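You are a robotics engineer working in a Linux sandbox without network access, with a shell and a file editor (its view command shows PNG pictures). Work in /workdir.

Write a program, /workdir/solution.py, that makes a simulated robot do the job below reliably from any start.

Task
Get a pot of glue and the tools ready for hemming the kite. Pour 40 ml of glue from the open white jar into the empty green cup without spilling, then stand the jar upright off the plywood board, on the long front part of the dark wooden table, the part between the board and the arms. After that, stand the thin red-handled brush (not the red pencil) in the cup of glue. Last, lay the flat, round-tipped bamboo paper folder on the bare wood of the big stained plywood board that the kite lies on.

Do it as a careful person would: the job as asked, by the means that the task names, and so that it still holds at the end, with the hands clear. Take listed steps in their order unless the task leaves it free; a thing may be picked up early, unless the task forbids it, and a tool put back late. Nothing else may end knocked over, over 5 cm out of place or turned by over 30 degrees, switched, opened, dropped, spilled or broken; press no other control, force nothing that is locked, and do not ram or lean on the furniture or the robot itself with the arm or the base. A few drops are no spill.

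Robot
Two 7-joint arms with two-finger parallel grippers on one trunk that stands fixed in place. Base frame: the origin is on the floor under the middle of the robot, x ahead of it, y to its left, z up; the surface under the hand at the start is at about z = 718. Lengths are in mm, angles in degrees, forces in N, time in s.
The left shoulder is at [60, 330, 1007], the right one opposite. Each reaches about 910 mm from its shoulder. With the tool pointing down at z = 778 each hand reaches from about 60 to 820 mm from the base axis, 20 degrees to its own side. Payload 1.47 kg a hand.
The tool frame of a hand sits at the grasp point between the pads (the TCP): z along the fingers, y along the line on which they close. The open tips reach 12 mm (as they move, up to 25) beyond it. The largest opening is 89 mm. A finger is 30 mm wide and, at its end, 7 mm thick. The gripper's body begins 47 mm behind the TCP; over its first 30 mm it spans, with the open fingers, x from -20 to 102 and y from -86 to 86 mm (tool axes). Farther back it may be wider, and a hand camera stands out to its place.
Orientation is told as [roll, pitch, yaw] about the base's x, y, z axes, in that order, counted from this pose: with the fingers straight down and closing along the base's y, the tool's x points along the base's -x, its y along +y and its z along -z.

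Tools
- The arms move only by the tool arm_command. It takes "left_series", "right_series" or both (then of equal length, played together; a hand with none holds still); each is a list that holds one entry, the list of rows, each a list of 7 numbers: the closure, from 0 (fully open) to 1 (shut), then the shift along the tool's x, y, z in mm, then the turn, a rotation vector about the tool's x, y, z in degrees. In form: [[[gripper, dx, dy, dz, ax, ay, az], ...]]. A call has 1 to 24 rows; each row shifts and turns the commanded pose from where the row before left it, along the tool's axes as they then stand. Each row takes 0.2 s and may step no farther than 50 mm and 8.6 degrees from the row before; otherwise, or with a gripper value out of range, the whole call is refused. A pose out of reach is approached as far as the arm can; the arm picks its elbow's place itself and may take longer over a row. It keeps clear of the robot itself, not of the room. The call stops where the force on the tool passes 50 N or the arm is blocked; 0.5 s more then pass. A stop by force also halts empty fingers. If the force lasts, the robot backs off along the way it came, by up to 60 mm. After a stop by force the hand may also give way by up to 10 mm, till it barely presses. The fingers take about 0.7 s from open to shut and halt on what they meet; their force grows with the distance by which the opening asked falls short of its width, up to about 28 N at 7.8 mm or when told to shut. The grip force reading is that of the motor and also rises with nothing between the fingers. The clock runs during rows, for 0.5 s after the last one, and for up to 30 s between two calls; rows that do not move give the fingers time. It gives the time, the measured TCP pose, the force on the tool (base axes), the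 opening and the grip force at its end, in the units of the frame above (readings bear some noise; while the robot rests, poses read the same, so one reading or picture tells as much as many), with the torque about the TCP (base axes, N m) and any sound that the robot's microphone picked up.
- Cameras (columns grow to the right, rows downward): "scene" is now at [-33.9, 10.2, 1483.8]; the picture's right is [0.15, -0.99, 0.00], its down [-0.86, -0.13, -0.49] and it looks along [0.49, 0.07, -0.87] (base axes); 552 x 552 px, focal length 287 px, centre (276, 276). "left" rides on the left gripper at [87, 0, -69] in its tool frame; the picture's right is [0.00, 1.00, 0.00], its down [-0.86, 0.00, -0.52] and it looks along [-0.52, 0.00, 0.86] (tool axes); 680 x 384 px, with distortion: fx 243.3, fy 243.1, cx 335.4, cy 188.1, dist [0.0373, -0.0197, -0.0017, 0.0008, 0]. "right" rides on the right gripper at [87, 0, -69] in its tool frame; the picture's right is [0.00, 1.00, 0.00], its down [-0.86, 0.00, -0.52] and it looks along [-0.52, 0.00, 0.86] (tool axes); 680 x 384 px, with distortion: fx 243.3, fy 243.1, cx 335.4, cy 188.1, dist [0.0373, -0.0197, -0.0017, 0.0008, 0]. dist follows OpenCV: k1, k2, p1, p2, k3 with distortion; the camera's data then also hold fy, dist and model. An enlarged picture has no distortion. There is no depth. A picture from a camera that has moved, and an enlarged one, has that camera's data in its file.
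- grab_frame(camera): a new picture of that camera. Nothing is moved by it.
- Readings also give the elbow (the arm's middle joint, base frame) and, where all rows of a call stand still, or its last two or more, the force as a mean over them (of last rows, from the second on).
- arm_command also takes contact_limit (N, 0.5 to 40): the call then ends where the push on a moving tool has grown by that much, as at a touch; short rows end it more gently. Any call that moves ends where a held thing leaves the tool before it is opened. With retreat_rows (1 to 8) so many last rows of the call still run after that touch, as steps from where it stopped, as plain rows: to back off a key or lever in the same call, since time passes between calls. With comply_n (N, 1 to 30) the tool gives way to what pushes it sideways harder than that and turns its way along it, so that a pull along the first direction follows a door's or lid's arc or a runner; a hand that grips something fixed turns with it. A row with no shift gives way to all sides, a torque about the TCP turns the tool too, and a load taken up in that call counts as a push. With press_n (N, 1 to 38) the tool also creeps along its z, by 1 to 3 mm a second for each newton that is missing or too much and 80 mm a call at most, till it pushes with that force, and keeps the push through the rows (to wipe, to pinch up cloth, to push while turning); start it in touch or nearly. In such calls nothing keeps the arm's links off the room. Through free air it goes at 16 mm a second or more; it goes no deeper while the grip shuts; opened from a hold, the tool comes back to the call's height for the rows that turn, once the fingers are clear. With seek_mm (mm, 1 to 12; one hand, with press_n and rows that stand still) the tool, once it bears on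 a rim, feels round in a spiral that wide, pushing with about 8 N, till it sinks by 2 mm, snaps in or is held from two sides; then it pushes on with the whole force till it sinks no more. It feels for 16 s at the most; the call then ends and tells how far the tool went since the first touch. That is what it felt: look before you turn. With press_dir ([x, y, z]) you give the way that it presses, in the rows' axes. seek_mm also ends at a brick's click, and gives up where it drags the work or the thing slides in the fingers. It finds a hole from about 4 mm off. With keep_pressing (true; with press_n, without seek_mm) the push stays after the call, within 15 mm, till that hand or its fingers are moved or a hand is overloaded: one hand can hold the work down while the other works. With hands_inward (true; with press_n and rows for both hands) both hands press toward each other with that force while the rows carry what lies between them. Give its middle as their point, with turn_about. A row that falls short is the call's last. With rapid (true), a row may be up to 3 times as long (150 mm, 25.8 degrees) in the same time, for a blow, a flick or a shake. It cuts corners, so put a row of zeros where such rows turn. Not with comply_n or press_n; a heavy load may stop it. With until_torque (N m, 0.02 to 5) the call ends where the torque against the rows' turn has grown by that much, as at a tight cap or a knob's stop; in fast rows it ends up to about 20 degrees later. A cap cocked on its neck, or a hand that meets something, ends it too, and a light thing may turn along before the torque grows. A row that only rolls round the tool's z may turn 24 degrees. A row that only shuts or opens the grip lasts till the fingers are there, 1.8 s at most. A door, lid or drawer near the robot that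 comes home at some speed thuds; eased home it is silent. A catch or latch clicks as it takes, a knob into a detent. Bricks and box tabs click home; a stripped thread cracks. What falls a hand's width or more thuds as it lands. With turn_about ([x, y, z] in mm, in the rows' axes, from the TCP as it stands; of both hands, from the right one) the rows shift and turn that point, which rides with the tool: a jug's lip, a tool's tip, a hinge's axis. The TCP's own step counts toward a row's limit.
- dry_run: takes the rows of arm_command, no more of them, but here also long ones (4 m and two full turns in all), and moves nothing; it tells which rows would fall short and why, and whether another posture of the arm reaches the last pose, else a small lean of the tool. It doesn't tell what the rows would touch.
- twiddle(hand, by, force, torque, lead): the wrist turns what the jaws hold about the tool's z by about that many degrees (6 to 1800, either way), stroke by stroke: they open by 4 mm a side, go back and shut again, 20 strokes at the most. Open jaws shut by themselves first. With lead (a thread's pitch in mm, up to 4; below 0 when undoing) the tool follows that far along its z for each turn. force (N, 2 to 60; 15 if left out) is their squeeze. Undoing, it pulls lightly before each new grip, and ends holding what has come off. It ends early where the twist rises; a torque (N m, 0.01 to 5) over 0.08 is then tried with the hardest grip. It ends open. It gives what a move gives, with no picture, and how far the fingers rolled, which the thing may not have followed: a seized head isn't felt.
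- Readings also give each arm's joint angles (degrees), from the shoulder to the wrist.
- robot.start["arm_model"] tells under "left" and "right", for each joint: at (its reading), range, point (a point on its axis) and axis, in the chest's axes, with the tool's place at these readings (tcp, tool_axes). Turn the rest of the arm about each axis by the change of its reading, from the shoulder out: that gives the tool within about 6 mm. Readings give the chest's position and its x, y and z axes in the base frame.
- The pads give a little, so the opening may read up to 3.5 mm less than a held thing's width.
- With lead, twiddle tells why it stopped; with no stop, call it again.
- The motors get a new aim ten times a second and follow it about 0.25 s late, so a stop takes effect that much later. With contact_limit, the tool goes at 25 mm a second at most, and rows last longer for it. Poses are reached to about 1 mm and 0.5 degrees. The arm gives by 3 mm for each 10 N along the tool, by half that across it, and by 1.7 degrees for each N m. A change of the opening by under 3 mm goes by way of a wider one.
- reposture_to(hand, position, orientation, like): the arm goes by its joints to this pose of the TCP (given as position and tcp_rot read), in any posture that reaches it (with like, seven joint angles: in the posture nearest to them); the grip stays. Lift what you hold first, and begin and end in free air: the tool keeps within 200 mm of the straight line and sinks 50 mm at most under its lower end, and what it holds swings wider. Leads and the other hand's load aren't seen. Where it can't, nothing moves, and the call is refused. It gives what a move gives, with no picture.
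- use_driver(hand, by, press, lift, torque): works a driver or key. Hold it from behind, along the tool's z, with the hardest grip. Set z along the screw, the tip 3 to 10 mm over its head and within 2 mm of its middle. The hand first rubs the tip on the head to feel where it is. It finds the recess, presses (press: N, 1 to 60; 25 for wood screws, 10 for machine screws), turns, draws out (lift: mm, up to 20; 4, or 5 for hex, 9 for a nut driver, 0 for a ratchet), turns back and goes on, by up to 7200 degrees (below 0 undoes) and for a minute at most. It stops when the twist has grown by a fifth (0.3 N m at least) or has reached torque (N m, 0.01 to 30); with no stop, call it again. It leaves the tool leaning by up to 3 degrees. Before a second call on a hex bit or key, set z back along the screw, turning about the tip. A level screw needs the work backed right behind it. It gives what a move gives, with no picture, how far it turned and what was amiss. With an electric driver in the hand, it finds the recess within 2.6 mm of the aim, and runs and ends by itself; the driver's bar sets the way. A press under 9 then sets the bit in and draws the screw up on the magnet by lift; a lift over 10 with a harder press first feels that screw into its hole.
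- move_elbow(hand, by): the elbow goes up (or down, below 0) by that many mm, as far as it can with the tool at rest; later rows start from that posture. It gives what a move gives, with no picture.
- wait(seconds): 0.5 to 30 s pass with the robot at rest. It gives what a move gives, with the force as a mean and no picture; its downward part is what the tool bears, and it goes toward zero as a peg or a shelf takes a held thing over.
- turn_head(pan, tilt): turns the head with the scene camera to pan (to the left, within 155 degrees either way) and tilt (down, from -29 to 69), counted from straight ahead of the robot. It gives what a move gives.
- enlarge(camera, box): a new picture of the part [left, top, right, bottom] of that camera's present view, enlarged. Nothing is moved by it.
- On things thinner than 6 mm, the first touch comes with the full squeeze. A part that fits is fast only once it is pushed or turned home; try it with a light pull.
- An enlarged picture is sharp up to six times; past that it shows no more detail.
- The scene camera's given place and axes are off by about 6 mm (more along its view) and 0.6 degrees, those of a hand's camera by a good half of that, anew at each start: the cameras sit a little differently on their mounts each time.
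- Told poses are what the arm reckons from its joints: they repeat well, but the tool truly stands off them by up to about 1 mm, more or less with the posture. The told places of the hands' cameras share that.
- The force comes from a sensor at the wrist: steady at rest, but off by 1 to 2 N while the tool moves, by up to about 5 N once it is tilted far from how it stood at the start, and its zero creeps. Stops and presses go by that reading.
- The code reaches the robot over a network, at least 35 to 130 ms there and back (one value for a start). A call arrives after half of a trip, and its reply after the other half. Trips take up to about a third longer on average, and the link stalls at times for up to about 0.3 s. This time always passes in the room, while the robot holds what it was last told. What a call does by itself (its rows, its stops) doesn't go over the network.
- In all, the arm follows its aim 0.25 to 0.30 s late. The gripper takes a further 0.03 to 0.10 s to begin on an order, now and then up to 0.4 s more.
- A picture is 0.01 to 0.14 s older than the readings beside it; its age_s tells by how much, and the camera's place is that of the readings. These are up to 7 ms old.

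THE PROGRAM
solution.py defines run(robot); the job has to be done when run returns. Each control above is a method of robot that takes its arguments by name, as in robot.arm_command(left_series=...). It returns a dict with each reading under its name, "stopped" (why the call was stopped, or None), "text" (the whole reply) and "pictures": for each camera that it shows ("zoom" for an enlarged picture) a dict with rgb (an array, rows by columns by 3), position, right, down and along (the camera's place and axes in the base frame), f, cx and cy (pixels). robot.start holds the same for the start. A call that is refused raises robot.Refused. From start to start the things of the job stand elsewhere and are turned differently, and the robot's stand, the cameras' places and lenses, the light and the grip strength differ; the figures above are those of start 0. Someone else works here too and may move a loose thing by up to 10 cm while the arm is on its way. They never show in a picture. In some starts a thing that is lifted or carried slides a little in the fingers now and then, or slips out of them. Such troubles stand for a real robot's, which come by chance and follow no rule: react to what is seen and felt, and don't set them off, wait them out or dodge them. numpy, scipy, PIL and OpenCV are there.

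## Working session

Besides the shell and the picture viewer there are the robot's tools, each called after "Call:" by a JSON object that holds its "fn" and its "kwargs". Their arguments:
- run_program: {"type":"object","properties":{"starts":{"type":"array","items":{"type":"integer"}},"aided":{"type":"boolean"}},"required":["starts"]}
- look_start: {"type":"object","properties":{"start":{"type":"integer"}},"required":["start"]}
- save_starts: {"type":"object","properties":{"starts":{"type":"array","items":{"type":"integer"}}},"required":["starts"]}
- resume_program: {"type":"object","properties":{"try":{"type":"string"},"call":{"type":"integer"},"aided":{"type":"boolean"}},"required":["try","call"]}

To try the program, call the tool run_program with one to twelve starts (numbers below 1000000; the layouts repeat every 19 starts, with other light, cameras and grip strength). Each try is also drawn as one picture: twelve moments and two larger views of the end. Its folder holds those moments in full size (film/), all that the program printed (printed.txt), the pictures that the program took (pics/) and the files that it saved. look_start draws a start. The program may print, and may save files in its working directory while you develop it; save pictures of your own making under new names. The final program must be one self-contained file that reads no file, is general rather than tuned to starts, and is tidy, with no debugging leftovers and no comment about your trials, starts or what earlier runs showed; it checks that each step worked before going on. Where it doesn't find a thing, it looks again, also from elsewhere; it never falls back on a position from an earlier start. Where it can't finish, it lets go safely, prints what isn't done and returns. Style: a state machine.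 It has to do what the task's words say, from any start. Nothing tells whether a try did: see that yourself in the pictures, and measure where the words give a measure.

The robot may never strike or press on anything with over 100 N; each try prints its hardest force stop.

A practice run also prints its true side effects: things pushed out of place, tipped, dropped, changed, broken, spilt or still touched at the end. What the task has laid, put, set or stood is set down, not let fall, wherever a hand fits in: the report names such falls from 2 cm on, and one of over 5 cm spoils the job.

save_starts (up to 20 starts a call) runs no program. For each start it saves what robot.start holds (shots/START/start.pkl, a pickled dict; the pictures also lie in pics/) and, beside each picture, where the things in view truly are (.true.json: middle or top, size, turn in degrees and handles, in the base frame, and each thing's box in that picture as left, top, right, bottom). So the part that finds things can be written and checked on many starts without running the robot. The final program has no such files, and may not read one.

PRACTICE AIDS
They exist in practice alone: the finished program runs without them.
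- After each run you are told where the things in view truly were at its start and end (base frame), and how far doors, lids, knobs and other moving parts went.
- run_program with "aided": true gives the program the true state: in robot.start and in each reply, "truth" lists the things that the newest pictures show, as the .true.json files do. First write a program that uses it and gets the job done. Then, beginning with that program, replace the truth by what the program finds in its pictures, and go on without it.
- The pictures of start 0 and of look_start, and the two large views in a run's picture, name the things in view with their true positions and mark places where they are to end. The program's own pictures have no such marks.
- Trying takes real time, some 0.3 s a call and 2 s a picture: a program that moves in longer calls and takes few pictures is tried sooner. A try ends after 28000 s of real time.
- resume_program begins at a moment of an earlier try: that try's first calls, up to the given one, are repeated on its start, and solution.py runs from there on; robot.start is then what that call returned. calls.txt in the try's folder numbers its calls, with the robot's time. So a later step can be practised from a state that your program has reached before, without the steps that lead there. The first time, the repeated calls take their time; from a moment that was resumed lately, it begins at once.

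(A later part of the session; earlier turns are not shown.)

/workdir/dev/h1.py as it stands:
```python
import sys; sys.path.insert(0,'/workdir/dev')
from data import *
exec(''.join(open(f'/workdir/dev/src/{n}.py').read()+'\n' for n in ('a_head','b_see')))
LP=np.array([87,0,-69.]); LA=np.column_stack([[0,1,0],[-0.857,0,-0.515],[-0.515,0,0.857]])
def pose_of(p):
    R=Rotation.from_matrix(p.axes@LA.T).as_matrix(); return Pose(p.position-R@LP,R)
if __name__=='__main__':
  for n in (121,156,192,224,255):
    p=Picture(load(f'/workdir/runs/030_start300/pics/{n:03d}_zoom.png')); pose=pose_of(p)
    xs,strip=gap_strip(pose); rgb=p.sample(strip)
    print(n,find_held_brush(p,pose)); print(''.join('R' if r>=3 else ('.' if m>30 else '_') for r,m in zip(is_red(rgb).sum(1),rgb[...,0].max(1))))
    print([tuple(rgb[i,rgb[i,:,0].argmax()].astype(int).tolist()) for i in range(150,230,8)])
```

```bash
cd /workdir; cat dev/src/c_arm.py dev/src/d_plan.py
```

```text
# ---------------------------------------------------------------- arms

def hand_spheres(opening):
    """The hand as spheres (x, y, z, radius) in the tool frame."""
    spheres = [(0, 0, -72, 26), (-42, 0, -97, 22), (93, 0, -76, 20), (65, 0, -105, 12),
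               (0, 0, -180, 42), (0, 0, -225, 45), (0, 0, -262, 48)]
    for s in (-1, 1):
        spheres += [(0, s * (opening / 2 + 2), z, 14) for z in (8, -10, -26)]
        spheres += [(0, s * (40 + 0.36 * opening), -58, 15), (0, s * (24 + 0.42 * opening), -38, 14),
                    (12, s * 40, -59, 14), (-12, s * 40, -59, 14),
                    (0, s * 28, -72, 26), (0, s * 22, -105, 33), (0, s * 15, -135, 38)]
    return np.array(spheres, float)


def rod_spheres(one_end, other_end, radius):
    return np.column_stack([np.linspace(one_end, other_end, 10), np.full(10, radius)])


def finger_reach(opening):
    """How far the finger tips stand out beyond the TCP."""
    return 25.0 - 13.0 * (opening / 89.0) ** 3


def least_gap(centres, radii, columns):
    """The least gap between spheres and upright columns (x, y, radius, top)."""
    columns = np.asarray(columns, float)
    beside = np.linalg.norm(centres[:, None, :2] - columns[:, :2], axis=2) - columns[:, 2]
    above = centres[:, 2:] - columns[:, 3]
    return (np.hypot(np.maximum(beside, 0), np.maximum(above, 0)) - radii[:, None]).min()


def clearance(poses, spheres, columns):
    """The least gap between the columns and spheres that are carried through the poses."""
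    columns = np.array(columns, float)
    return min(least_gap(in_room(pose, spheres[:, :3]), spheres[:, 3], columns)
               for pose in subdivide(poses[0], poses, 20, 10))


class Link:
    """The robot, with its latest readings."""

    def __init__(self, robot):
        self.robot = robot
        self.readings = dict(robot.start)

    @property
    def time(self):
        return self.readings["time"]

    def call(self, control, **arguments):
        try:
            reply = getattr(self.robot, control)(**arguments)
        except self.robot.Refused as refusal:
            raise Refusal(f"{control} was refused: {refusal}") from None
        self.readings.update(reply)
        return reply

    def wait(self, seconds):
        self.call("wait", seconds=seconds)

    def enlarge(self, camera, frame, points):
        """An enlarged picture of the part of the camera's view that holds the points."""
        height, width = frame.rgb.shape[:2]
        uv = frame.project(points)
        low = np.clip(uv.min(0), 0, [width - 40, height - 40])
        high = np.clip(uv.max(0), low + 40, [width, height])
        box = [int(v) for v in (*low, *high)]
        return Picture(self.call("enlarge", camera=camera, box=box)["pictures"]["zoom"])


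class Arm:
    """One arm: its kinematics, its moves, its gripper and its camera."""

    FULL_OPENING = 89.0
    SPARE_TRAVEL = np.radians([8, 8, 8, 2, 8, 8, 8])
    LEAST_BEND = math.radians(26)
    # Spheres of the forearm: back from the wrist, out along the wrist's hinge, radius.
    FOREARM = np.array([(0, 0, 48), (0, 55, 50), (60, 55, 45), (120, 45, 48), (190, 10, 58), (260, 0, 60)], float)

    def __init__(self, link, name):
        self.link, self.name = link, name
        self.side = 1 if name == "left" else -1
        start = link.robot.start
        model, chest = start["arm_model"][name], np.array(start["chest position"])
        self.rest = np.radians(model["at"])
        self.limits = np.radians(model["range"])
        self.axes = np.array([unit(np.array(axis)) for axis in model["axis"]])
        self.crosses = np.array([np.cross(np.eye(3), axis) for axis in self.axes])
        self.points = np.array(model["point"]) + chest
        self.home = Pose(np.array(model["tcp"]) + chest, np.array(model["tool_axes"]).T)
        self.shoulder = self.points[1]
        self.closure = 0.0
        self.lens = Picture(start["pictures"][name])
        self.lens_place = in_tool(self.pose, self.lens.position)
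        self.lens_axes = self.pose.R.T @ self.lens.axes
        self.lens_aside = 0.0

    def reading(self, what):
        return self.link.readings[f"{self.name}_{what}"]

    @property
    def pose(self):
        turned = Rotation.from_euler("xyz", self.reading("tcp_rot"), degrees=True).as_matrix()
        return Pose(np.array(self.reading("position"), float), turned @ TOOL_DOWN)

    @property
    def joints(self):
        return np.radians(self.reading("joint angles"))

    @property
    def opening(self):
        return self.reading("gripper_width")

    def bearing(self, point):
        return heading_of(point - self.shoulder)

    def above(self, pose):
        """The pose in free air over the given one, neither far from its own shoulder nor near the other."""
        other = self.shoulder * [1, -1, 1]
        inward = -np.clip(apart(pose.p, self.shoulder) - 640, 0, 110) * level(self.bearing(pose.p))
        clear = max(0.0, 240 - apart(pose.p, other)) * level(heading_of(pose.p - other))
        return raised(shifted(pose, inward + clear), FREE_Z)

    def forward(self, q):
        """The tool's pose, the joints' axes and points on these axes, at the joint angles q."""
        R, t = np.eye(3), np.zeros(3)
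        axes, points = np.empty((7, 3)), np.empty((7, 3))
        for i, angle in enumerate(q - self.rest):
            axes[i], points[i] = R @ self.axes[i], R @ self.points[i] + t
            K = self.crosses[i]
            R = R @ (np.eye(3) + math.sin(angle) * K + (1 - math.cos(angle)) * K @ K)
            t = points[i] - R @ self.points[i]
        return Pose(R @ self.home.p + t, R @ self.home.R), axes, points

    def forearm_gap(self, q, columns):
        """The least gap between the forearm and the table or the columns."""
        _, axes, points = self.forward(q)
        centres, radii = points[5] + self.side * self.FOREARM[:, :2] @ axes[4:6], self.FOREARM[:, 2]
        return min(least_gap(centres, radii, columns), (centres[:, 2] - radii).min() - BOARD_Z)

    def ease(self, q):
        """How far the posture is from the joints' stops and from a stretched elbow; below 0 it is too near."""
        spare = np.minimum(q - self.limits[:, 0], self.limits[:, 1] - q) - self.SPARE_TRAVEL
        return min(spare.min(), q[3] - self.LEAST_BEND)

    def solve(self, goal, q, rounds, weights=np.ones(7)):
        """Joint angles near q that reach the goal, or None."""
        for _ in range(rounds):
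            pose, axes, points = self.forward(q)
            error = np.r_[(goal.p - pose.p) / 300, turn_vector(goal.R @ pose.R.T)]
            if np.linalg.norm(error) < 2e-3:
                return np.radians(wrap(np.degrees(q)))
            J = np.vstack([np.cross(axes, pose.p - points).T / 300, axes.T])
            step = weights * (J.T @ np.linalg.solve((J * weights) @ J.T + 1e-3 * np.eye(6), error))
            q = q + step * min(1.0, 0.4 / np.abs(step).max())
        return None

    def posture(self, goal):
        """A posture for the goal with the elbow up and the wrist bent its roomy way, or None."""
        swing = -self.side * self.bearing(goal.p)
        weights = np.array([1, 1, 0.1, 1, 1, 1, 4.0])
        seeds = ((30, 95, 0), (30, 95, 80), (30, 95, -80), (-20, 140, 0))
        for twist, (lift, bend, roll) in product((0, 35, -35), seeds):
            q = self.solve(goal, np.radians([swing - twist, lift, twist, bend, roll, 60, -1.5 * roll]), 40, weights)
            if q is not None and self.ease(q) > 0 and math.degrees(q[5]) > 12 and abs(math.degrees(q[2])) < 60:
                return q
        return None

    def trace(self, q, poses, columns):
        """The posture after following the poses from q; None where the arm could not, or its forearm is in the way."""
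        if q is None:
            return None
        least_ease, least_room = min(0.0, self.ease(q) - 0.05), min(40.0, self.forearm_gap(q, columns) - 2)
        for pose in subdivide(self.forward(q)[0], poses, 50, 12):
            reached = self.solve(pose, q, 12)
            if reached is None or np.abs(reached - q).max() > 1.0:
                return None
            q = reached
            if self.ease(q) < least_ease or self.forearm_gap(q, columns) < least_room:
                return None
        return q

    def rows(self, path):
        rows, last = [], self.pose
        for pose in path:
            spin = np.degrees(turn_vector(last.R.T @ pose.R))
            rows.append([self.closure, *in_tool(last, pose.p).tolist(), *spin.tolist()])
            last = pose
        return rows

    def send(self, rows, **options):
        return self.link.call("arm_command", **{f"{self.name}_series": [rows]}, **options)["stopped"]

    def can_follow(self, poses):
        """Ask the robot whether the arm reaches all of the poses from where it is."""
        reply = self.link.call("dry_run", **{f"{self.name}_series": [self.rows(poses)]})
        return not any("would fall short" in name for name in reply)

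    def follow(self, poses, step, turn, options):
        path = subdivide(self.pose, poses, step, turn)
        for first in range(0, len(path), 24):
            stopped = self.send(self.rows(path[first:first + 24]), **options)
            if stopped:
                raise Blocked(f"the {self.name} arm was stopped: {stopped}")

    def is_at(self, goal, distance, angle):
        return np.linalg.norm(self.pose.p - goal.p) < distance and angle_between(self.pose.R, goal.R) < angle

    def move(self, *poses, step=40.0, turn=8.0, **options):
        """Follow the poses in straight lines and make sure of arriving."""
        self.follow(poses, step, turn, options)
        if self.is_at(poses[-1], 20, 8) and not self.is_at(poses[-1], 5, 2.5):
            self.follow(poses[-1:], 5, 2, options)
        if not self.is_at(poses[-1], 6, 3):
            raise Blocked(f"the {self.name} arm fell short of its goal")

    def rise(self, back=0.0):
        """Back off along the fingers and go up into free air; ending a little short of it does no harm."""
        if back:
            self.follow([backed_off(self.pose, back)], 15, 8, {})
        if self.pose.p[2] < FREE_Z - 5:
            self.follow([self.above(self.pose)], 30, 8, {})
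        if self.pose.p[2] < FREE_Z - 40:
            raise Blocked(f"the {self.name} arm did not get clear of the table")

    def touch_down(self, z, slack):
        """Creep down until the tool meets something, which has to happen within `slack` of the height z."""
        for _ in range(5):
            depths = np.arange(1.4, self.pose.p[2] - z + slack + 6, 1.4)[:24]
            met = self.send(self.rows(shifted(self.pose, -depth * UP) for depth in depths), contact_limit=3.5)
            if self.pose.p[2] < z - slack:
                raise Setback(f"the {self.name} hand did not meet the surface")
            if met and self.pose.p[2] < z + slack:
                return
        raise Blocked(f"the {self.name} hand met something above the surface")

    def swing_to(self, goal, q):
        """Go to the goal in the posture q; both ends must be well above everything."""
        try:
            self.reposture(goal, q)
        except Refusal:
            halfway = Pose(at_height((goal.p + self.pose.p) / 2, 1080.0), tool_axes(self.bearing(goal.p), 90))
            self.reposture(halfway, self.posture(halfway))
            self.reposture(goal, q)

    def reposture(self, goal, q):
        orientation = Rotation.from_matrix(goal.R @ TOOL_DOWN).as_euler("xyz", degrees=True)
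        like = {} if q is None else {"like": np.degrees(q).tolist()}
        reply = self.link.call("reposture_to", hand=self.name, position=goal.p.tolist(),
                               orientation=orientation.tolist(), **like)
        if reply["stopped"]:
            raise Blocked(f"the {self.name} arm was stopped: {reply['stopped']}")
        if not self.is_at(goal, 15, 6):
            raise Blocked(f"the {self.name} arm fell short of its goal")

    def set_opening(self, opening):
        self.closure = float(np.clip(1 - opening / self.FULL_OPENING, 0, 1))
        self.send([[self.closure, 0, 0, 0, 0, 0, 0]])

    def look(self, points):
        """An enlarged picture of the points from the hand's camera, which sits `lens_aside` off its told place."""
        pose = self.pose
        self.lens.position, self.lens.axes = in_room(pose, self.lens_place), pose.R @ self.lens_axes
        picture = self.link.enlarge(self.name, self.lens, points)
        picture.position += self.lens_aside * pose.R[:, 1]
        return picture

    def park(self):
        """Go to the side, out of the head camera's sight of the work."""
        goal = Pose(np.array([400.0, 670.0 * self.side, 1080.0]), tool_axes(0, 90))
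        if np.linalg.norm(self.pose.p - goal.p) > 20:
            self.swing_to(goal, self.posture(goal))

    def viewing_pose(self, target, heading, dip, distance):
        """The tool pose that puts the target in the upper middle of the camera's view."""
        R = tool_axes(heading, dip)
        sight = R @ self.lens_axes @ unit(np.array([0.0, -0.3, 1.0]))
        return Pose(target - distance * sight - R @ self.lens_place, R)


class Head:
    """The camera on the head; `correction` is added to its told place."""

    def __init__(self, link):
        self.link = link
        self.frame = None
        self.correction = np.zeros(3)

    def aim(self, point):
        eye = Picture(self.link.robot.start["pictures"]["scene"]).position
        tilt = math.degrees(math.atan2(eye[2] - point[2], apart(point, eye)))
        self.link.call("turn_head", pan=heading_of(point - eye), tilt=tilt)
        self.frame = Picture(self.link.call("grab_frame", camera="scene")["pictures"]["scene"])

    def look(self, points):
        picture = self.link.enlarge("scene", self.frame, points - self.correction)
        picture.position += self.correction
        return picture
# ---------------------------------------------------------------- planning

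Route = namedtuple("Route", "arm poses first_posture last_posture")
LIFTS = (0, 45, 100, 180)
DETOURS = [(bend, 0) for bend in (0, 90, -90, 180, -180, 280, -280)] + [(0, 55), (0, -55)]


def route(arm, poses, columns, posture=None):
    """The poses as a route if the arm can follow them, from the posture given or from one that suits."""
    first = arm.posture(poses[0]) if posture is None else posture
    last = arm.trace(first, poses, columns)
    return None if last is None else Route(arm, poses, first, last)


def held_pose(hold, place, heading, tilt):
    """The tool pose that puts the held point at the place, the held thing tilted forward."""
    R = tool_axes(heading, hold.dip + tilt)
    return Pose(place - R @ hold.point, R)


def sideways(arm, point, angle):
    """The heading that turns from the arm's line of reach toward the other arm."""
    return arm.bearing(point) - arm.side * angle


def take_routes(arms, postures, approaches, opening, columns, onward):
    """Ways to a grasp from which the thing can be carried on; roomy ones come first."""
    spheres = hand_spheres(opening)
    options = [(clearance(poses, spheres, columns), arm, posture, poses)
               for rank in zip(*map(approaches, arms)) for arm, posture, poses in zip(arms, postures, rank)]
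    for gap, arm, posture, poses in sorted(options, key=lambda option: -min(option[0] // 8, 3)):
        found = route(arm, poses, columns, posture) if gap > 4 else None
        if found and any(onward(arm, found.last_posture, shifted(poses[-1], CARRY_HEIGHT * UP))):
            yield found


def glide(start, goal, lift, bend, twist, spin):
    """A path from one pose to another that turns by `spin`.

    On the way it arches up by `lift`, bows to the left by `bend` and turns there and back by `twist`.
    """
    left, shares = level(heading_of(goal.p - start.p) + 90), np.linspace(0, 1, 9)
    heading, dip, last_dip = facing(start), dip_of(start), dip_of(goal)
    return [Pose(start.p + k * (goal.p - start.p) + bend * bow * left + math.sqrt(bow) * lift * UP,
                 tool_axes(heading + k * spin + math.sqrt(bow) * twist, dip + k * (last_dip - dip)))
            for k, bow in zip(shares, np.sin(math.pi * shares))]


def carry_routes(arm, posture, start, endings, spheres, columns, has_room=lambda ending: True, hazard=None):
    """Ways to carry a thing over the table to one of the endings, which are lists of poses.

    Low and short ways over safe ground and early endings come first.
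    """
    room = min(30, clearance([start], spheres, columns) - 2)
    nearest_x = min(start.p[0], WORK_AREA[0, 0]) - 5

    @cache
    def is_usable(index):
        ending = endings[index]
        return clearance(ending[:1], spheres, columns) > room and has_room(ending) and route(arm, ending, columns)

    options = []
    for index, (goal, *rest) in enumerate(endings):
        turn, descent = wrap(facing(goal) - facing(start)), max(0.0, start.p[2] - goal.p[2])
        for (bend, twist), spin in product(DETOURS, (turn, turn - math.copysign(360, turn))):
            cost = abs(bend) / 45 + abs(twist) / 25 + abs(spin) / 70 + 12 * index / len(endings)
            if hazard:
                cost += 4 * hazard(glide(start, goal, 0, bend, twist, spin) + rest[:-1])
            for lift in LIFTS:
                options.append((cost + max(lift - descent / 2, lift / 10) / 4, index, lift, bend, twist, spin))
    for _, index, *shape in sorted(options):
        if is_usable(index):
            path = glide(start, endings[index][0], *shape)
            if min(pose.p[0] for pose in path) > nearest_x and clearance(path, spheres, columns) > room:
                yield route(arm, path + endings[index], columns, posture)


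def lip_of(hold):
    return Hold(hold.point + JAR_MOUTH * tool_axes(0, hold.dip)[0], hold.dip)


def jar_spheres(hold):
    axis = tool_axes(0, hold.dip)[2]
    jar = rod_spheres(hold.point - 25 * axis, hold.point - (JAR_HEIGHT - 18) * axis, JAR_RADIUS + 3)
    return np.vstack([hand_spheres(2 * JAR_RADIUS), jar])


JAR_HOLD = Hold((JAR_HEIGHT - JAR_GRIP_HEIGHT) * tool_axes(0, JAR_GRIP_DIP)[2], JAR_GRIP_DIP)


def jar_approaches(arm, jar):
    for angle in (35, 50, 20, 65, 80, 5, 95, -30, -50):
        heading = sideways(arm, jar.at, angle)
        grasp = Pose(jar.at + JAR_GRIP_HEIGHT * UP, tool_axes(heading, JAR_GRIP_DIP))
        lookout = shifted(raised(grasp, FREE_Z), -170 * level(heading))
        yield [lookout, backed_off(grasp, 85), backed_off(grasp, 52), grasp]


def lip_height(tilt):
    """How high above the table the lip has to be for the jar's side to clear the cup."""
    return CUP_HEIGHT + np.interp(tilt, [0, 30, 50, 60, 70, 80, 90], [115, 100, 64, 47, 36, 28, 23])


def pour_pose(hold, cup, heading, tilt, higher=0.0):
    """The tilted jar with its lip a little beyond the middle of the cup, since slow glue creeps back under it."""
    lip = cup.at + (lip_height(tilt) + higher) * UP + np.interp(tilt, [DRY_TILT, 85], [3, 11]) * level(heading)
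    return held_pose(lip_of(hold), lip, heading, tilt)


POURING = ((DRY_TILT, 30), (DRY_TILT, 0), (80, 0), (95, 0), (108, 0))


def pour_routes(arm, posture, start, hold, cup, columns):
    """Upright and low to a lookout before the cup, and from there on to pouring."""
    endings = []
    for heading in (sideways(arm, cup.at, angle) for angle in (75, 90, 60, 105, 45)):
        lookout = held_pose(hold, cup.at - 150 * level(heading) + (JAR_HEIGHT + CARRY_HEIGHT) * UP, heading, 0)
        endings.append([lookout] + [pour_pose(hold, cup, heading, *stage) for stage in POURING])
    return carry_routes(arm, posture, start, endings, jar_spheres(hold), columns)


def jar_down_routes(arm, hold, places, columns, room, tilt):
    """Ways to stand the jar on one of the places and to leave it with that much room around the open hand."""
    endings = []
    for place, heading in places:
        down = held_pose(hold, place + JAR_HEIGHT * UP, heading, tilt)
        back = backed_off(down, 85)
        endings.append([shifted(down, CARRY_HEIGHT * UP), down, back, arm.above(back)])
    return carry_routes(arm, arm.joints, arm.pose, endings, jar_spheres(hold), columns,
                        lambda ending: clearance(ending, hand_spheres(Arm.FULL_OPENING), columns) > room)


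def flat_approach(arm, point, heading, dip, opening):
    """From above until the finger tips stand on the surface on either side of the point."""
    R = tool_axes(heading, dip)
    tips = at_height(point, TABLE_Z + 1 + 8 * abs(math.cos(math.radians(dip))))
    grasp = Pose(tips - finger_reach(opening) * R[:, 2], R)
    return [arm.above(grasp), shifted(grasp, 45 * UP), grasp]


def handle_approaches(arm, brush, opening):
    point = brush.at - (BRUSH_LENGTH / 2 - BRUSH_GRIP) * brush.along
    return [flat_approach(arm, point, heading_of(-brush.along), dip, opening) for dip in (90, 102, 78)]


def brush_hold(lifted):
    """The hold of the brush by its tip, once it is lifted straight up."""
    dip = dip_of(lifted) - 90
    return Hold(BRUSH_DEPTH * UP + (BRUSH_GRIP - BRUSH_LENGTH) * tool_axes(0, dip)[2], dip)


def brush_poses(hold, cup, heading, stages):
    """The poses for stages given as the tip's offset from the cup, its height, and the brush's lean."""
    return [held_pose(hold, cup.at + ahead * level(heading) + z * UP, heading, lean) for ahead, z, lean in stages]


BRUSH_TO_LOOKOUT = ((-330, CARRY_HEIGHT + 5, 90), (-230, 60, 50))
BRUSH_TO_RIM = ((-120, CUP_HEIGHT + 35, 28), (-2, CUP_HEIGHT + 30, 14))
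BRUSH_TO_FLOOR = ((-8, 40, 18), (-13, CUP_FLOOR + 6, 23))


def brush_routes(arm, posture, start, hold, cup, folder, surfaces, columns):
    """Ways into the cup, which is the first column; those that lean the handle away from the folder come first."""
    def crowding(heading):
        return max(0.0, 170 - apart(cup.at + 70 * level(heading), folder.at)) if folder else 0.0

    rod = rod_spheres(hold.point, hold.point + BRUSH_LENGTH * tool_axes(0, hold.dip)[2], BRUSH_WIDTH)
    spheres, endings = np.vstack([hand_spheres(BRUSH_WIDTH), rod]), []
    for heading in sorted((sideways(arm, cup.at, angle) for angle in (70, 85, 55, 100, 40, -60, -80)), key=crowding):
        poses = brush_poses(hold, cup, heading, BRUSH_TO_LOOKOUT + BRUSH_TO_RIM + BRUSH_TO_FLOOR)
        if clearance(poses[1:], spheres, columns[1:]) > 15:
            raise_by = max(0.0, 30 - clearance(poses[:2], spheres, columns[1:]))
            endings.append([shifted(poses[0], raise_by * UP), *poses[1:], backed_off(poses[-1], 70)])
    return carry_routes(arm, posture, start, endings, spheres, columns, hazard=partial(surfaces.hazard, rod))


def middle_approaches(arm, thing, opening):
    return [flat_approach(arm, thing.at + shift * thing.along, heading_of(way * thing.along), dip, opening)
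            for dip, shift, way in product((90, 70), (0, 25, -25, 45, -45), (1, -1))]


def middle_hold(lifted, thing):
    """The hold of a flat thing by the middle of its underside, once it is lifted straight up."""
    return Hold(in_tool(lifted, at_height(thing.at, TABLE_Z + 1 + CARRY_HEIGHT)), dip_of(lifted))


def board_routes(arm, posture, start, hold, surfaces, columns):
    """Ways to lay a long flat thing on the bare wood of the board."""
    half = (FOLDER_LENGTH / 2 - 8) * tool_axes(0, hold.dip)[0]
    rod = rod_spheres(hold.point - half, hold.point + half, FOLDER_WIDTH / 2 + 2)
    spheres, endings = np.vstack([hand_spheres(50), rod]), []
    for place in surfaces.places_on_board:
        headings = (heading_of(place.along), heading_of(-place.along))
        for heading in sorted(headings, key=lambda heading: abs(wrap(heading - facing(start)))):
            down = held_pose(hold, place.at, heading, 0)
            endings.append([shifted(down, CARRY_HEIGHT * UP), down, arm.above(down)])
    return carry_routes(arm, posture, start, endings, spheres, columns,
                        lambda ending: clearance(ending[1:], spheres, columns) > 25, partial(surfaces.hazard, rod))
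```

```bash
cd /workdir; cat dev/src/e_job.py
```

```text
# ---------------------------------------------------------------- the job

class State(Enum):
    SURVEY = auto()
    TAKE_JAR = auto()
    BRING_JAR = auto()
    POUR = auto()
    CHECK_LEVEL = auto()
    SET_JAR_DOWN = auto()
    TAKE_BRUSH = auto()
    MOVE_BRUSH = auto()
    BRING_BRUSH = auto()
    STAND_BRUSH = auto()
    TAKE_FOLDER = auto()
    LAY_FOLDER = auto()
    RECOVER = auto()
    PUT_BACK = auto()
    GIVE_UP = auto()
    DONE = auto()


Step = namedtuple("Step", "words take carry release")
STEPS = {
    "glue": Step("pour the glue into the cup", State.TAKE_JAR, State.BRING_JAR, State.SET_JAR_DOWN),
    "jar": Step("stand the jar on the table", State.TAKE_JAR, State.SET_JAR_DOWN, State.SET_JAR_DOWN),
    "brush": Step("stand the brush in the cup", State.TAKE_BRUSH, State.BRING_BRUSH, State.PUT_BACK),
    "folder": Step("lay the folder on the board", State.TAKE_FOLDER, State.LAY_FOLDER, State.PUT_BACK),
}

Grip = namedtuple("Grip", "opening width slack")
GRIPS = {
    "jar": Grip(Arm.FULL_OPENING, 62, 12),
    "brush": Grip(38, BRUSH_WIDTH, 4.5),
    "folder": Grip(50, FOLDER_WIDTH, 6),
}


class Job:
    """The state machine: each state is a method that returns the next state."""

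    TRIES, TRIES_PER_HOLD = 16, 4

    def __init__(self, robot):
        self.link = Link(robot)
        self.head = Head(self.link)
        self.arms = [Arm(self.link, "right"), Arm(self.link, "left")]
        self.state = State.SURVEY
        self.done = dict.fromkeys(STEPS, False)
        self.tries, self.blocks = Counter(), Counter()
        self.things, self.surfaces = {}, None
        self.held = self.hold = self.grasp = self.grasp_posture = self.lens_error = None
        self.recoveries = 0
        self.heading, self.lean = 0.0, level(0)
        self.glue, self.deepest_tilt, self.dose_tilt = 0.0, 0.0, DOSE_TILT
        self.tilts, self.pour_ends = self.pouring_tilts(), 0.0

    @property
    def step(self):
        return next((name for name in STEPS if not self.done[name]), None)

    def perform(self, state):
        return getattr(self, state.name.lower())()

    def run(self):
        while self.state is not State.DONE:
            if self.tries[self.step] > self.TRIES:
                self.state = State.GIVE_UP
            try:
                self.state = self.perform(self.state)
            except Setback as setback:
                print(f"{self.state.name}: {setback}")
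                self.tries[self.step] += setback.tries
                has_slipped = self.held is not None and not self.is_holding(self.held)
                self.blocks[self.state] += isinstance(setback, Blocked) and not has_slipped
                self.state = STEPS[self.step].release if isinstance(setback, BadHold) else State.RECOVER

    # ---- looking

    def glimpse(self, name, overview):
        """Find a thing in the overview and then in a closer picture from the head; or None."""
        rough = FINDERS[name](overview, WORK_AREA)
        if rough is None:
            return None
        area = square_around(rough.at, 130)
        return FINDERS[name](self.head.look(corners(area, 100)), area)

    def other_views(self):
        """Pictures of the work area part by part: from the head, then from a free hand above it."""
        for area in quarters(WORK_AREA):
            yield self.head.look(corners(area, 100)), area
        for area, arm in product(quarters(WORK_AREA), self.arms):
            middle = area.mean(0)
            pose = arm.viewing_pose(middle, arm.bearing(middle), 70, 400)
            if not (self.held and arm is self.arm) and arm.posture(pose) is not None:
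                arm.swing_to(pose, arm.posture(pose))
                picture = arm.look(corners(area, 100))
                arm.park()
                yield picture, area

    def locate(self, name, overview):
        findings = (FINDERS[name](picture, area) for picture, area in self.other_views())
        thing = self.glimpse(name, overview) or next(filter(None, findings), None)
        if thing is None:
            raise Lost(f"the {name} was not found")
        self.things[name] = thing
        return thing

    def confirm(self, name, reach, others=()):
        """Find a thing again with the hand's camera, and the others too where they show."""
        area = square_around(self.things[name].at, reach + 100)
        picture = self.arm.look(corners(area, 100))
        seen = FINDERS[name](picture, area)
        if seen is None:
            raise Blocked(f"the {name} does not show where it was")
        if apart(seen.at, self.things[name].at) > reach:
            raise Setback(f"the {name} has moved")
        self.things[name] = seen
        for other in others:
            near = FINDERS[other](picture, square_around(self.things[other].at, 35))
            self.things[other] = near or self.things[other]
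        return seen

    def align_head(self, cup):
        """Correct the head camera's place by the cup, which the hand has just seen from close by."""
        area = square_around(cup.at, 70)
        seen = find_cup(self.head.look(corners(area, 100)), area)
        if seen and apart(seen.at, cup.at) < 40:
            self.head.correction += cup.at - seen.at

    def survey(self):
        """Look over the table with the arms out of the way, check what is done and choose what comes next."""
        for arm in self.arms:
            arm.park()
        self.head.aim(WORK_AREA.mean(0))
        overview = self.head.look(corners(WORK_AREA, 100))
        self.surfaces = Surfaces(overview)
        cup, jar = self.locate("cup", overview), self.locate("jar", overview)
        self.done["jar"] = self.done["jar"] and self.surfaces.is_on_table(jar)
        if self.done["glue"]:
            self.done["brush"] = is_brush_in_cup(self.head.look(corners(square_around(cup.at, 60), 150)), cup)
        if self.step == "brush":
            self.locate("brush", overview)
        if self.step in ("folder", None):
            folder = self.locate("folder", overview)
            self.done["folder"] = self.done["folder"] and self.surfaces.is_on_board(folder)
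        else:
            self.things["folder"] = self.glimpse("folder", overview)
        if self.step is None:
            print(f"All done; the level of the glue in the cup reads {self.glue:.0f} ml.")
            return State.DONE
        self.tries[self.step] += 1
        return STEPS[self.step].take

    # ---- choosing a way

    def columns(self, with_jar=True):
        """What stands up from the table, as upright columns; the cup comes first."""
        cup, jar = self.things["cup"].at, self.things["jar"].at
        columns = [(*cup[:2], CUP_RIM, TABLE_Z + CUP_HEIGHT)] + self.surfaces.columns()
        if with_jar:
            columns.append((*jar[:2], JAR_RADIUS, BOARD_Z + JAR_HEIGHT))
        if self.done["brush"]:
            columns += [(*(cup + out * self.lean)[:2], 0.3 * out, TABLE_Z + 50 + 1.25 * out) for out in (40, 60, 80)]
        return columns

    def pick(self, routes, from_here):
        """The best route, or a later one if moves of this state were blocked before; or None."""
        usable = (found for found in routes if found and (not from_here or found.arm.can_follow(found.poses)))
        best = list(islice(usable, 1 + self.blocks[self.state]))
        return best[self.blocks[self.state] % len(best)] if best else None

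    def choose(self, routes, from_here=True):
        found = self.pick(routes, from_here)
        if found is None:
            raise NoWay("no way was found")
        return found

    # ---- taking and holding

    def is_holding(self, name):
        return self.arm.closure == 1 and abs(self.arm.opening - GRIPS[name].width) < GRIPS[name].slack

    def check_hold(self):
        if not self.is_holding(self.held):
            raise Setback(f"the {self.held} has left the fingers")

    def grip(self, name):
        self.arm.set_opening(0)
        if not self.is_holding(name):
            raise Setback(f"the fingers did not close on the {name}")
        self.grasp, self.grasp_posture, self.recoveries = self.arm.pose, self.arm.joints, 0

    def lift(self, name):
        self.held = name
        self.arm.move(shifted(self.grasp, 15 * UP), step=5)
        self.check_hold()
        self.arm.move(shifted(self.grasp, CARRY_HEIGHT * UP), step=15)
        self.check_hold()

    def let_go(self):
        self.arm.set_opening(GRIPS[self.held].opening)
        self.held = None

    def plan_from_above(self, name, approaches, onward):
        """Bring an open hand over the thing and plan the grasp from what that hand sees."""
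        def routes(arms, postures):
            return take_routes(arms, postures, approaches, GRIPS[name].opening, self.columns(name != "jar"), onward)

        for _ in range(2):
            found = self.choose(routes(self.arms, [None, None]), from_here=False)
            if found.arm is not self.arm:
                self.arm.park()
            self.arm = found.arm
            self.arm.swing_to(found.poses[0], found.first_posture)
            self.arm.set_opening(GRIPS[name].opening)
            self.confirm(name, 120, [other for other in ("cup", "jar") if other != name])
            found = self.pick(routes([self.arm], [self.arm.joints]), from_here=True)
            if found:
                return found.poses
        raise Blocked(f"the {name} cannot be reached")

    def close_in(self, name, approaches, onward):
        """Come near the thing in stages, making sure at each that it is still there; give the grasp."""
        lookout, *stages, grasp = self.plan_from_above(name, approaches, onward)
        planned = seen = self.things[name]
        self.arm.move(lookout, shifted(stages[0], 30 * UP))
        for stage in stages:
            self.arm.move(shifted(stage, seen.at - planned.at), step=15, contact_limit=4)
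            seen = self.confirm(name, 14)
            agreement = 1.0 if name == "jar" else seen.along @ planned.along
            if (abs(agreement) if name == "folder" else agreement) < 0.97:
                raise Setback(f"the {name} has turned")
        return shifted(grasp, seen.at - planned.at)

    def pick_up_flat(self, name, approaches, onward):
        """Feel for the surface beside a flat thing, pinch it and lift it a little."""
        opening, width, _ = GRIPS[name]
        grasp = self.close_in(name, lambda arm: approaches(arm, self.things[name], opening), onward)
        self.arm.move(shifted(grasp, 15 * UP), step=15)
        self.arm.touch_down(grasp.p[2], 7)
        self.arm.move(shifted(self.arm.pose, (finger_reach(width) - finger_reach(opening) + 1.2) * UP))
        self.grip(name)
        self.lift(name)

    def take_to_board(self, name):
        """Pick up a flat thing so that it can be laid on the board."""
        self.pick_up_flat(name, middle_approaches, lambda arm, posture, lifted: board_routes(
            arm, posture, lifted, middle_hold(lifted, self.things[name]), self.surfaces, self.columns()))
        self.hold = middle_hold(self.arm.pose, self.things[name])

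    def lay_on_board(self):
        arm = self.arm
        routes = board_routes(arm, arm.joints, arm.pose, self.hold, self.surfaces, self.columns())
        *way, down, _ = self.choose(routes).poses
        arm.move(*way, shifted(down, 14 * UP), step=25, turn=7)
        self.check_hold()
        arm.touch_down(down.p[2], 8)
        self.check_hold()
        arm.move(shifted(arm.pose, 0.7 * UP))
        self.let_go()
        arm.rise(back=30)

    # ---- the glue

    def see_jar(self):
        """How the jar sits in the fingers, allowing for the camera's error; or None."""
        pose = self.arm.pose
        picture = self.arm.look(in_room(pose, list(product((25, 65), (-42, 42), (-55, 25)))))
        return find_held_jar(picture, Pose(in_room(pose, self.lens_error), pose.R))

    def follow_jar(self):
        """Make sure that the jar is held and follow it if it has slid or turned; tell whether its mouth showed."""
        self.check_hold()
        hold = self.see_jar()
        if hold and np.linalg.norm(hold.point - self.hold.point) > 7.5:
            # The picture tells a small turn poorly from a slide, so only a part of it is believed.
            self.hold = Hold(hold.point, hold.dip - np.clip(0.6 * (hold.dip - JAR_GRIP_DIP), -4, 4))
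        return hold is not None

    def watch_jar(self):
        """Make sure that the jar is held well enough to pour; until the glue runs, any slide is worth a new grasp."""
        allowed = 0 if self.deepest_tilt < FIRST_TILT + 3 and self.tries[self.step] < 5 else 12
        if not self.follow_jar() or np.linalg.norm(self.hold.point - JAR_HOLD.point) > allowed:
            raise BadHold("the jar has slid in the fingers")

    def pour_routes(self, arm, posture, start):
        return pour_routes(arm, posture, start, self.hold, self.things["cup"], self.columns(with_jar=False))

    def take_jar(self):
        self.hold, self.lens_error = JAR_HOLD, np.zeros(3)
        grasp = self.close_in("jar", lambda arm: jar_approaches(arm, self.things["jar"]), self.pour_routes)
        self.arm.move(grasp, step=10, contact_limit=4)
        self.grip("jar")
        seen = self.see_jar()
        if seen is None or np.linalg.norm(seen.point - JAR_HOLD.point) > 15:
            raise Setback("the jar does not stand in the middle of the fingers")
        self.arm.lens_aside -= seen.point[1]
        self.lens_error = (seen.point - JAR_HOLD.point) * [1, 0, 1]
        self.lift("jar")
        return STEPS[self.step].carry

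    def tilt_jar(self, *tilts, turn, higher=0.0):
        poses = [pour_pose(self.hold, self.things["cup"], self.heading, tilt, higher) for tilt in tilts]
        self.arm.move(*poses, step=20, turn=turn)

    def read_level(self):
        """Measure the glue in the cup, which must still stand under the jar; tell whether the level showed."""
        expected = self.things["cup"].at + CUP_HEIGHT * UP
        picture = self.arm.look(circle(expected, CUP_RIM + 10, around(12)))
        rim = find_rim(picture, expected)
        if rim is None or apart(rim, expected) > 13:
            raise Setback("the cup is not where it was")
        glue = glue_in_cup(picture, rim)
        if glue is not None:
            self.glue = glue
        return glue is not None

    def bring_jar(self):
        arm = self.arm
        self.watch_jar()
        poses = self.choose(self.pour_routes(arm, arm.joints, arm.pose)).poses
        self.heading = facing(poses[-1])
        arm.move(*poses[:-len(POURING)], step=25, turn=7)
        self.watch_jar()
        self.confirm("cup", 120)
        self.tilt_jar(DRY_TILT, turn=5, higher=30)
        self.confirm("cup", 20)
        self.tilt_jar(DRY_TILT, turn=4)
        self.watch_jar()
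        self.confirm("cup", 12)
        self.read_level()
        if not self.tilts or self.deepest_tilt > self.dose_tilt or self.glue > GLUE_ML + 1:
            return State.CHECK_LEVEL
        self.tilts = self.pouring_tilts()
        return State.POUR

    def pouring_tilts(self):
        """Steadily on to the tilt that gives the dose, and staying there till the flow dies down.

        Glue that has once stopped clings to the lip and runs again only at a deeper tilt than before.
        """
        nudge = min(self.deepest_tilt, self.dose_tilt) + 6
        onset = [nudge] if nudge > self.dose_tilt else np.linspace(FIRST_TILT, self.dose_tilt, 7)
        return [*onset, self.dose_tilt, self.dose_tilt]

    def jar_tilt(self):
        return dip_of(self.arm.pose) - self.hold.dip

    def pour(self):
        """Go on to the next tilt, or keep the last one till its time is up; watch the jar, the cup and the level."""
        tilt = self.tilts.pop(0)
        if self.jar_tilt() < 70:
            self.pour_ends = self.link.time + SECONDS_TO_FLOW + SECONDS_PER_TILT * len(self.tilts)
            self.tilt_jar(70, *[on for on in (82, 90) if on < tilt - 5], tilt - 2.5, turn=3)
        self.deepest_tilt = max(self.deepest_tilt, tilt)
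        self.tilt_jar(tilt, turn=1.05 if tilt > self.jar_tilt() else 4)
        self.watch_jar()
        believable = self.glue + MOST_ML_PER_LOOK
        if self.read_level() and min(self.glue, believable) > GLUE_ML + 1:
            return State.CHECK_LEVEL
        if not self.tilts and self.link.time < self.pour_ends:
            self.tilts = [tilt]
        return State.POUR if self.tilts else State.CHECK_LEVEL

    def check_level(self):
        """Stop the flow and measure the glue at rest; pour more if it is too little."""
        self.tilt_jar(*[back for back in (80, 70) if back < self.jar_tilt()], DRY_TILT, turn=4)
        self.link.wait(1.5)
        if not self.read_level():
            raise Setback("the level of the glue does not show")
        if self.glue > GLUE_ML - 5:
            self.done["glue"] = True
            return State.SET_JAR_DOWN
        if self.dose_tilt > LAST_TILT:
            print("The jar gives no more glue.")
            return State.GIVE_UP
        if not self.tilts:
            self.dose_tilt += min(0.7 * (GLUE_ML - self.glue) / ML_PER_DEGREE, 5)
        self.tilts = self.pouring_tilts()
        return State.POUR

    def right_jar(self):
        """Bring the jar upright with its lip staying over the same spot, so that drips follow the rest."""
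        pose, tilt = self.arm.pose, self.jar_tilt()
        lip = in_room(pose, lip_of(self.hold).point)
        higher = max(0.0, lip[2] - TABLE_Z - lip_height(tilt))
        spot = Thing(at_height(lip, TABLE_Z))
        if tilt > 25:
            self.arm.move(*[pour_pose(self.hold, spot, facing(pose), back, max(higher, 15 * (back < 60)))
                            for back in (80, 62, 50, 30, 0) if back < tilt - 2], step=25, turn=5)
            self.link.wait(1.5)

    def jar_down_routes(self):
        """To the table's front part once the glue is poured; till then rather back to where the jar stood.

        A jar that has turned too far in the fingers is set on the edge of its base.
        """
        arm, columns = self.arm, self.columns(with_jar=False)
        spots = self.surfaces.places_for_jar(self.things["cup"], self.things["folder"], arm.side)
        onward = [(spot, sideways(arm, spot, angle)) for spot, angle in product(spots, (45, 30, 60, 15, 80))], 35
        back = [(self.things["jar"].at, facing(self.grasp))], 0
        for tilt, (places, room) in product((0, 12), (onward, back) if self.done["glue"] else (back, onward)):
            yield from jar_down_routes(arm, self.hold, places, columns, room, tilt)

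    def set_jar_down(self):
        arm = self.arm
        self.right_jar()
        self.follow_jar()
        *way, down, _, _ = self.choose(self.jar_down_routes()).poses
        mouth, tilt = in_room(down, self.hold.point), dip_of(down) - self.hold.dip
        arm.move(*way, step=25, turn=6)
        is_known = self.follow_jar()
        down = held_pose(self.hold, mouth, facing(down), tilt)
        if is_known:
            arm.move(shifted(down, 18 * UP), step=12, turn=4)
        arm.touch_down(down.p[2], 12 if is_known else CARRY_HEIGHT)
        self.check_hold()
        self.let_go()
        self.done["jar"] = self.done["glue"]
        arm.rise(back=85)
        return State.SURVEY

    # ---- the brush

    def brush_routes(self, arm, posture, start, hold):
        cup, folder = self.things["cup"], self.things["folder"]
        return brush_routes(arm, posture, start, hold, cup, folder, self.surfaces, self.columns())

    def watch_brush(self):
        """Make sure that the brush is held and measure how; give the picture."""
        self.check_hold()
        pose = self.arm.pose
        picture = self.arm.look(in_room(pose, list(product((75, -200), (-40, 40), [BRUSH_DEPTH]))))
        hold = find_held_brush(picture, pose)
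        if hold is None:
            raise BadHold("the brush does not lie well in the fingers")
        self.hold = hold
        return picture

    def take_brush(self):
        try:
            self.pick_up_flat("brush", handle_approaches,
                              lambda arm, posture, lifted: self.brush_routes(arm, posture, lifted, brush_hold(lifted)))
        except NoWay:
            return State.MOVE_BRUSH
        return State.BRING_BRUSH

    def move_brush(self):
        """Lay a brush that cannot be taken by the end of its handle where it can."""
        self.take_to_board("brush")
        self.lay_on_board()
        return State.SURVEY

    def bring_brush(self):
        arm = self.arm
        self.watch_brush()
        poses = self.choose(self.brush_routes(arm, arm.joints, arm.pose, self.hold)).poses
        self.heading = facing(poses[-1])
        arm.move(*poses[:-5], step=25, turn=7)
        self.check_hold()
        self.align_head(self.confirm("cup", 120))
        return State.STAND_BRUSH

    def stand_brush(self):
        arm = self.arm

        def poses(stages):
            return brush_poses(self.hold, self.things["cup"], self.heading, stages)

        self.watch_brush()
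        arm.move(*poses(BRUSH_TO_RIM), step=25, turn=6)
        if not is_cup_under_brush(self.watch_brush(), arm.pose):
            raise Setback("the cup is not under the brush")
        self.lean = level(self.heading)
        way_in = poses(BRUSH_TO_RIM[-1:] + BRUSH_TO_FLOOR)
        try:
            arm.move(*way_in, step=8, contact_limit=4)
        except Blocked:
            has_met_floor = arm.is_at(way_in[-1], 15, 5)
            if not has_met_floor:
                raise
        self.check_hold()
        self.let_go()
        arm.rise(back=70)
        return State.SURVEY

    # ---- the folder

    def take_folder(self):
        self.take_to_board("folder")
        return State.LAY_FOLDER

    def lay_folder(self):
        self.lay_on_board()
        self.done["folder"] = True
        return State.SURVEY

    # ---- when something goes wrong

    def withdraw(self):
        """Bring the hand, with what it still holds, up into free air."""
        arm = self.arm
        if self.held and not self.is_holding(self.held):
            self.held = None
        if self.held == "jar":
            self.right_jar()
        if not self.held and arm.closure == 1 and arm.opening > 1.5:
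            arm.set_opening(min(Arm.FULL_OPENING, arm.opening + 30))
        arm.rise(back=50 if not self.held and arm.pose.p[2] < FREE_Z - 50 else 0)

    def step_aside(self):
        """Carry what is held toward the arm's own side, so that the head sees the cup."""
        arm, columns = self.arm, self.columns(with_jar=self.held != "jar")
        goals = (shifted(arm.pose, 200 * level(arm.side * angle)) for angle in (90, 130, 50, 170))
        found = self.pick((route(arm, [goal], columns, arm.joints) for goal in goals), from_here=True)
        if found and apart(arm.pose.p, self.things["cup"].at) < 200:
            arm.move(*found.poses, step=25)

    def recover(self):
        """Get clear; then start the step afresh, or go on with what is still held."""
        self.recoveries += 1
        self.withdraw()
        if not self.held:
            return State.SURVEY
        if self.recoveries > self.TRIES_PER_HOLD:
            return STEPS[self.step].release
        if self.step in ("glue", "brush"):
            self.step_aside()
            self.locate("cup", self.head.look(corners(WORK_AREA, 100)))
        return STEPS[self.step].carry

    def put_back(self):
        """Lay the flat thing down where it was taken from and let go of it."""
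        arm = self.arm
        if apart(arm.pose.p, self.grasp.p) > 10:
            self.withdraw()
            above = arm.above(self.grasp)
            routes = carry_routes(arm, arm.joints, arm.pose, [[above]], hand_spheres(arm.opening), self.columns())
            found = self.pick(routes, from_here=True)
            if found:
                arm.move(*found.poses, step=25, turn=6)
            else:
                arm.swing_to(above, self.grasp_posture)
        arm.move(shifted(self.grasp, 35 * UP), step=20)
        arm.touch_down(self.grasp.p[2], 12)
        arm.set_opening(arm.opening + 30)
        self.held = None
        return State.RECOVER

    def give_up(self):
        print("Not done: " + "; ".join(STEPS[name].words for name in STEPS if not self.done[name]))
        try:
            if self.held and self.is_holding(self.held):
                self.perform(STEPS[self.step].release)
            self.withdraw()
        except Setback as setback:
            print(f"The hand could not be cleared: {setback}")
        return State.DONE


def run(robot):
    Job(robot).run()
```

```bash
cd /workdir; cat dev/g1.py; cat dev/drops3.py; ls runs | tail -5
```

```text
import sys; sys.path.insert(0,'/workdir/dev')
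from h1 import *
from multiprocessing import Pool
G=(0.45,0.65,1.35)
def pic(s,g):
    t=dict(s); t['rgb']=np.clip(s['rgb']*float(g),0,255).round(); return Picture(t)
def one(e):
    s=load(e['file']); out=[]; pose=Pose(np.array(e['p']),np.array(e['R']))
    for n,area,r in e.get('finds',[])[:1]:
        if r is None or (e['camera']=='scene' and e['k']!=1 and area[0][0]==195.0 and area[1][1]==380 and area[0][1]==-640): continue
        if n=='folder' and e['camera']=='scene' and area[1][0]-area[0][0]>300: continue
        b=FINDERS[n](pic(s,1),np.array(area))
        if b is None: continue
        for g in G:
            t=FINDERS[n](pic(s,g),np.array(area))
            out.append(((n,'head' if e['camera']=='scene' else 'hand'),g,'none' if t is None else 'ok' if apart(t.at,b.at)<5 else 'bad',e['run'][-3:]))
    if e['held']=='jar' and not e.get('finds') and 'tag' not in e and e['n']%5==0:
        b=find_held_jar(pic(s,1),pose)
        if b:
          for g in G:
            t=find_held_jar(pic(s,g),pose); out.append((('heldjar',),g,'none' if t is None else 'ok' if np.linalg.norm(t.point-b.point)<4 else 'bad',e['run'][-3:]))
    if e['state']=='STAND_BRUSH' and e['k']==1:
        for g in G: out.append((('under',),g,'ok' if is_cup_under_brush(pic(s,g),pose) else 'none',e['run'][-3:]))
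    if e['state']=='CHECK_LEVEL':
        lip=in_room(pose,lip_of(JAR_HOLD).point); ex=at_height(lip,803)-3*level(facing(pose))
        def ml(g):
            p=pic(s,g); rim=find_rim(p,ex); return None if rim is None else glue_in_cup(p,rim)
        b=ml(1)
        if b:
          for g in G:
            t=ml(g); out.append((('level',),g,'none' if t is None else 'ok' if abs(t-b)<2.5 else 'bad',e['run'][-3:]))
    return out
exec(open('/workdir/dev/src/c_arm.py').read()); exec(open('/workdir/dev/src/d_plan.py').read())
if __name__=='__main__':
    R={}
    with Pool(2) as P:
        for o in P.imap_unordered(one,list(entries('02[78]_*')),8):
            for k,g,v,r in o: R.setdefault(k,{}).setdefault(g,Counter())[v]+=1
    for k,v in R.items(): print(k,{g:dict(c) for g,c in v.items()})
import sys; sys.path.insert(0,'/workdir/dev')
from h1 import *
ims=[]
for d in sorted(sum((glob.glob('/workdir/runs/'+a) for a in sys.argv[1:]),[])):
    fs=sorted(glob.glob(d+'/pics/*_scene.png'))
    n=int(os.path.basename(fs[-1])[:3]); p=Picture(load(d+f'/pics/{n+2:03d}_zoom.png'))
    cup=find_cup(p,WORK_AREA)
    im=p.sample(grid(at_height(cup.at,718),level(0),(125,125),1.25))[::-1,::-1]
    ims.append(label(im*min(2,90/np.median(im[...,0])),d[-3:]))
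sheet(ims,6 if len(ims)<30 else 8,'/tmp/map.png')
031_start223
031_start300
031_start301
031_start303
031_start311
```

```bash
cd /workdir; cat dev/h1.py | head -60; cat dev/data.py | head -60; ls shots | head -50 | tr '\n' ' '
```

```text
import sys; sys.path.insert(0,'/workdir/dev')
from data import *
exec(''.join(open(f'/workdir/dev/src/{n}.py').read()+'\n' for n in ('a_head','b_see')))
LP=np.array([87,0,-69.]); LA=np.column_stack([[0,1,0],[-0.857,0,-0.515],[-0.515,0,0.857]])
def pose_of(p):
    R=Rotation.from_matrix(p.axes@LA.T).as_matrix(); return Pose(p.position-R@LP,R)
if __name__=='__main__':
  for n in (121,156,192,224,255):
    p=Picture(load(f'/workdir/runs/030_start300/pics/{n:03d}_zoom.png')); pose=pose_of(p)
    xs,strip=gap_strip(pose); rgb=p.sample(strip)
    print(n,find_held_brush(p,pose)); print(''.join('R' if r>=3 else ('.' if m>30 else '_') for r,m in zip(is_red(rgb).sum(1),rgb[...,0].max(1))))
    print([tuple(rgb[i,rgb[i,:,0].argmax()].astype(int).tolist()) for i in range(150,230,8)])
import json, glob, os, sys, numpy as np, cv2
def load(f):
    p = json.load(open(f[:-4]+'.json'))
    p['rgb'] = cv2.imread(f)[:,:,::-1].copy()
    return p
def entries(pattern):
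    for d in sorted(glob.glob('/workdir/runs/'+pattern)):
        if not os.path.exists(d+'/log.json'): continue
        log = json.load(open(d+'/log.json'))
        files = sorted((f for f in glob.glob(d+'/pics/*.png') if not os.path.basename(f).startswith('000')), key=lambda f:int(os.path.basename(f).split('_')[0]))
        assert len(files)==len(log), (d,len(files),len(log))
        k=0; last=None
        for e,f in zip(log,files):
            k = k+1 if e['state']==last else 0
            last=e['state']
            e['file']=f; e['k']=k; e['run']=os.path.basename(d)
            yield e
def sheet(ims, cols, out, w=None):
    H=max(i.shape[0] for i in ims); W=max(i.shape[1] for i in ims)
    rows=(len(ims)+cols-1)//cols
    S=np.zeros((rows*H,cols*W,3),np.uint8)
    for n,i in enumerate(ims):
        i=np.nan_to_num(i).clip(0,255).astype(np.uint8)
        if i.ndim==2: i=np.dstack([i]*3)
        S[n//cols*H:n//cols*H+i.shape[0], n%cols*W:n%cols*W+i.shape[1]]=i
    if w: S=cv2.resize(S,(w,int(S.shape[0]*w/S.shape[1])),interpolation=cv2.INTER_AREA)
    cv2.imwrite(out,S[:,:,::-1])
def label(im,t):
    im=np.ascontiguousarray(np.nan_to_num(im).clip(0,255).astype(np.uint8))
    if im.ndim==2: im=np.dstack([im]*3)
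    cv2.putText(im,t,(4,18),0,0.6,(255,0,255),2); return im
0 1 10 11 12 13 14 15 16 17 18 2 3 4 5 6 7 8 9 
```

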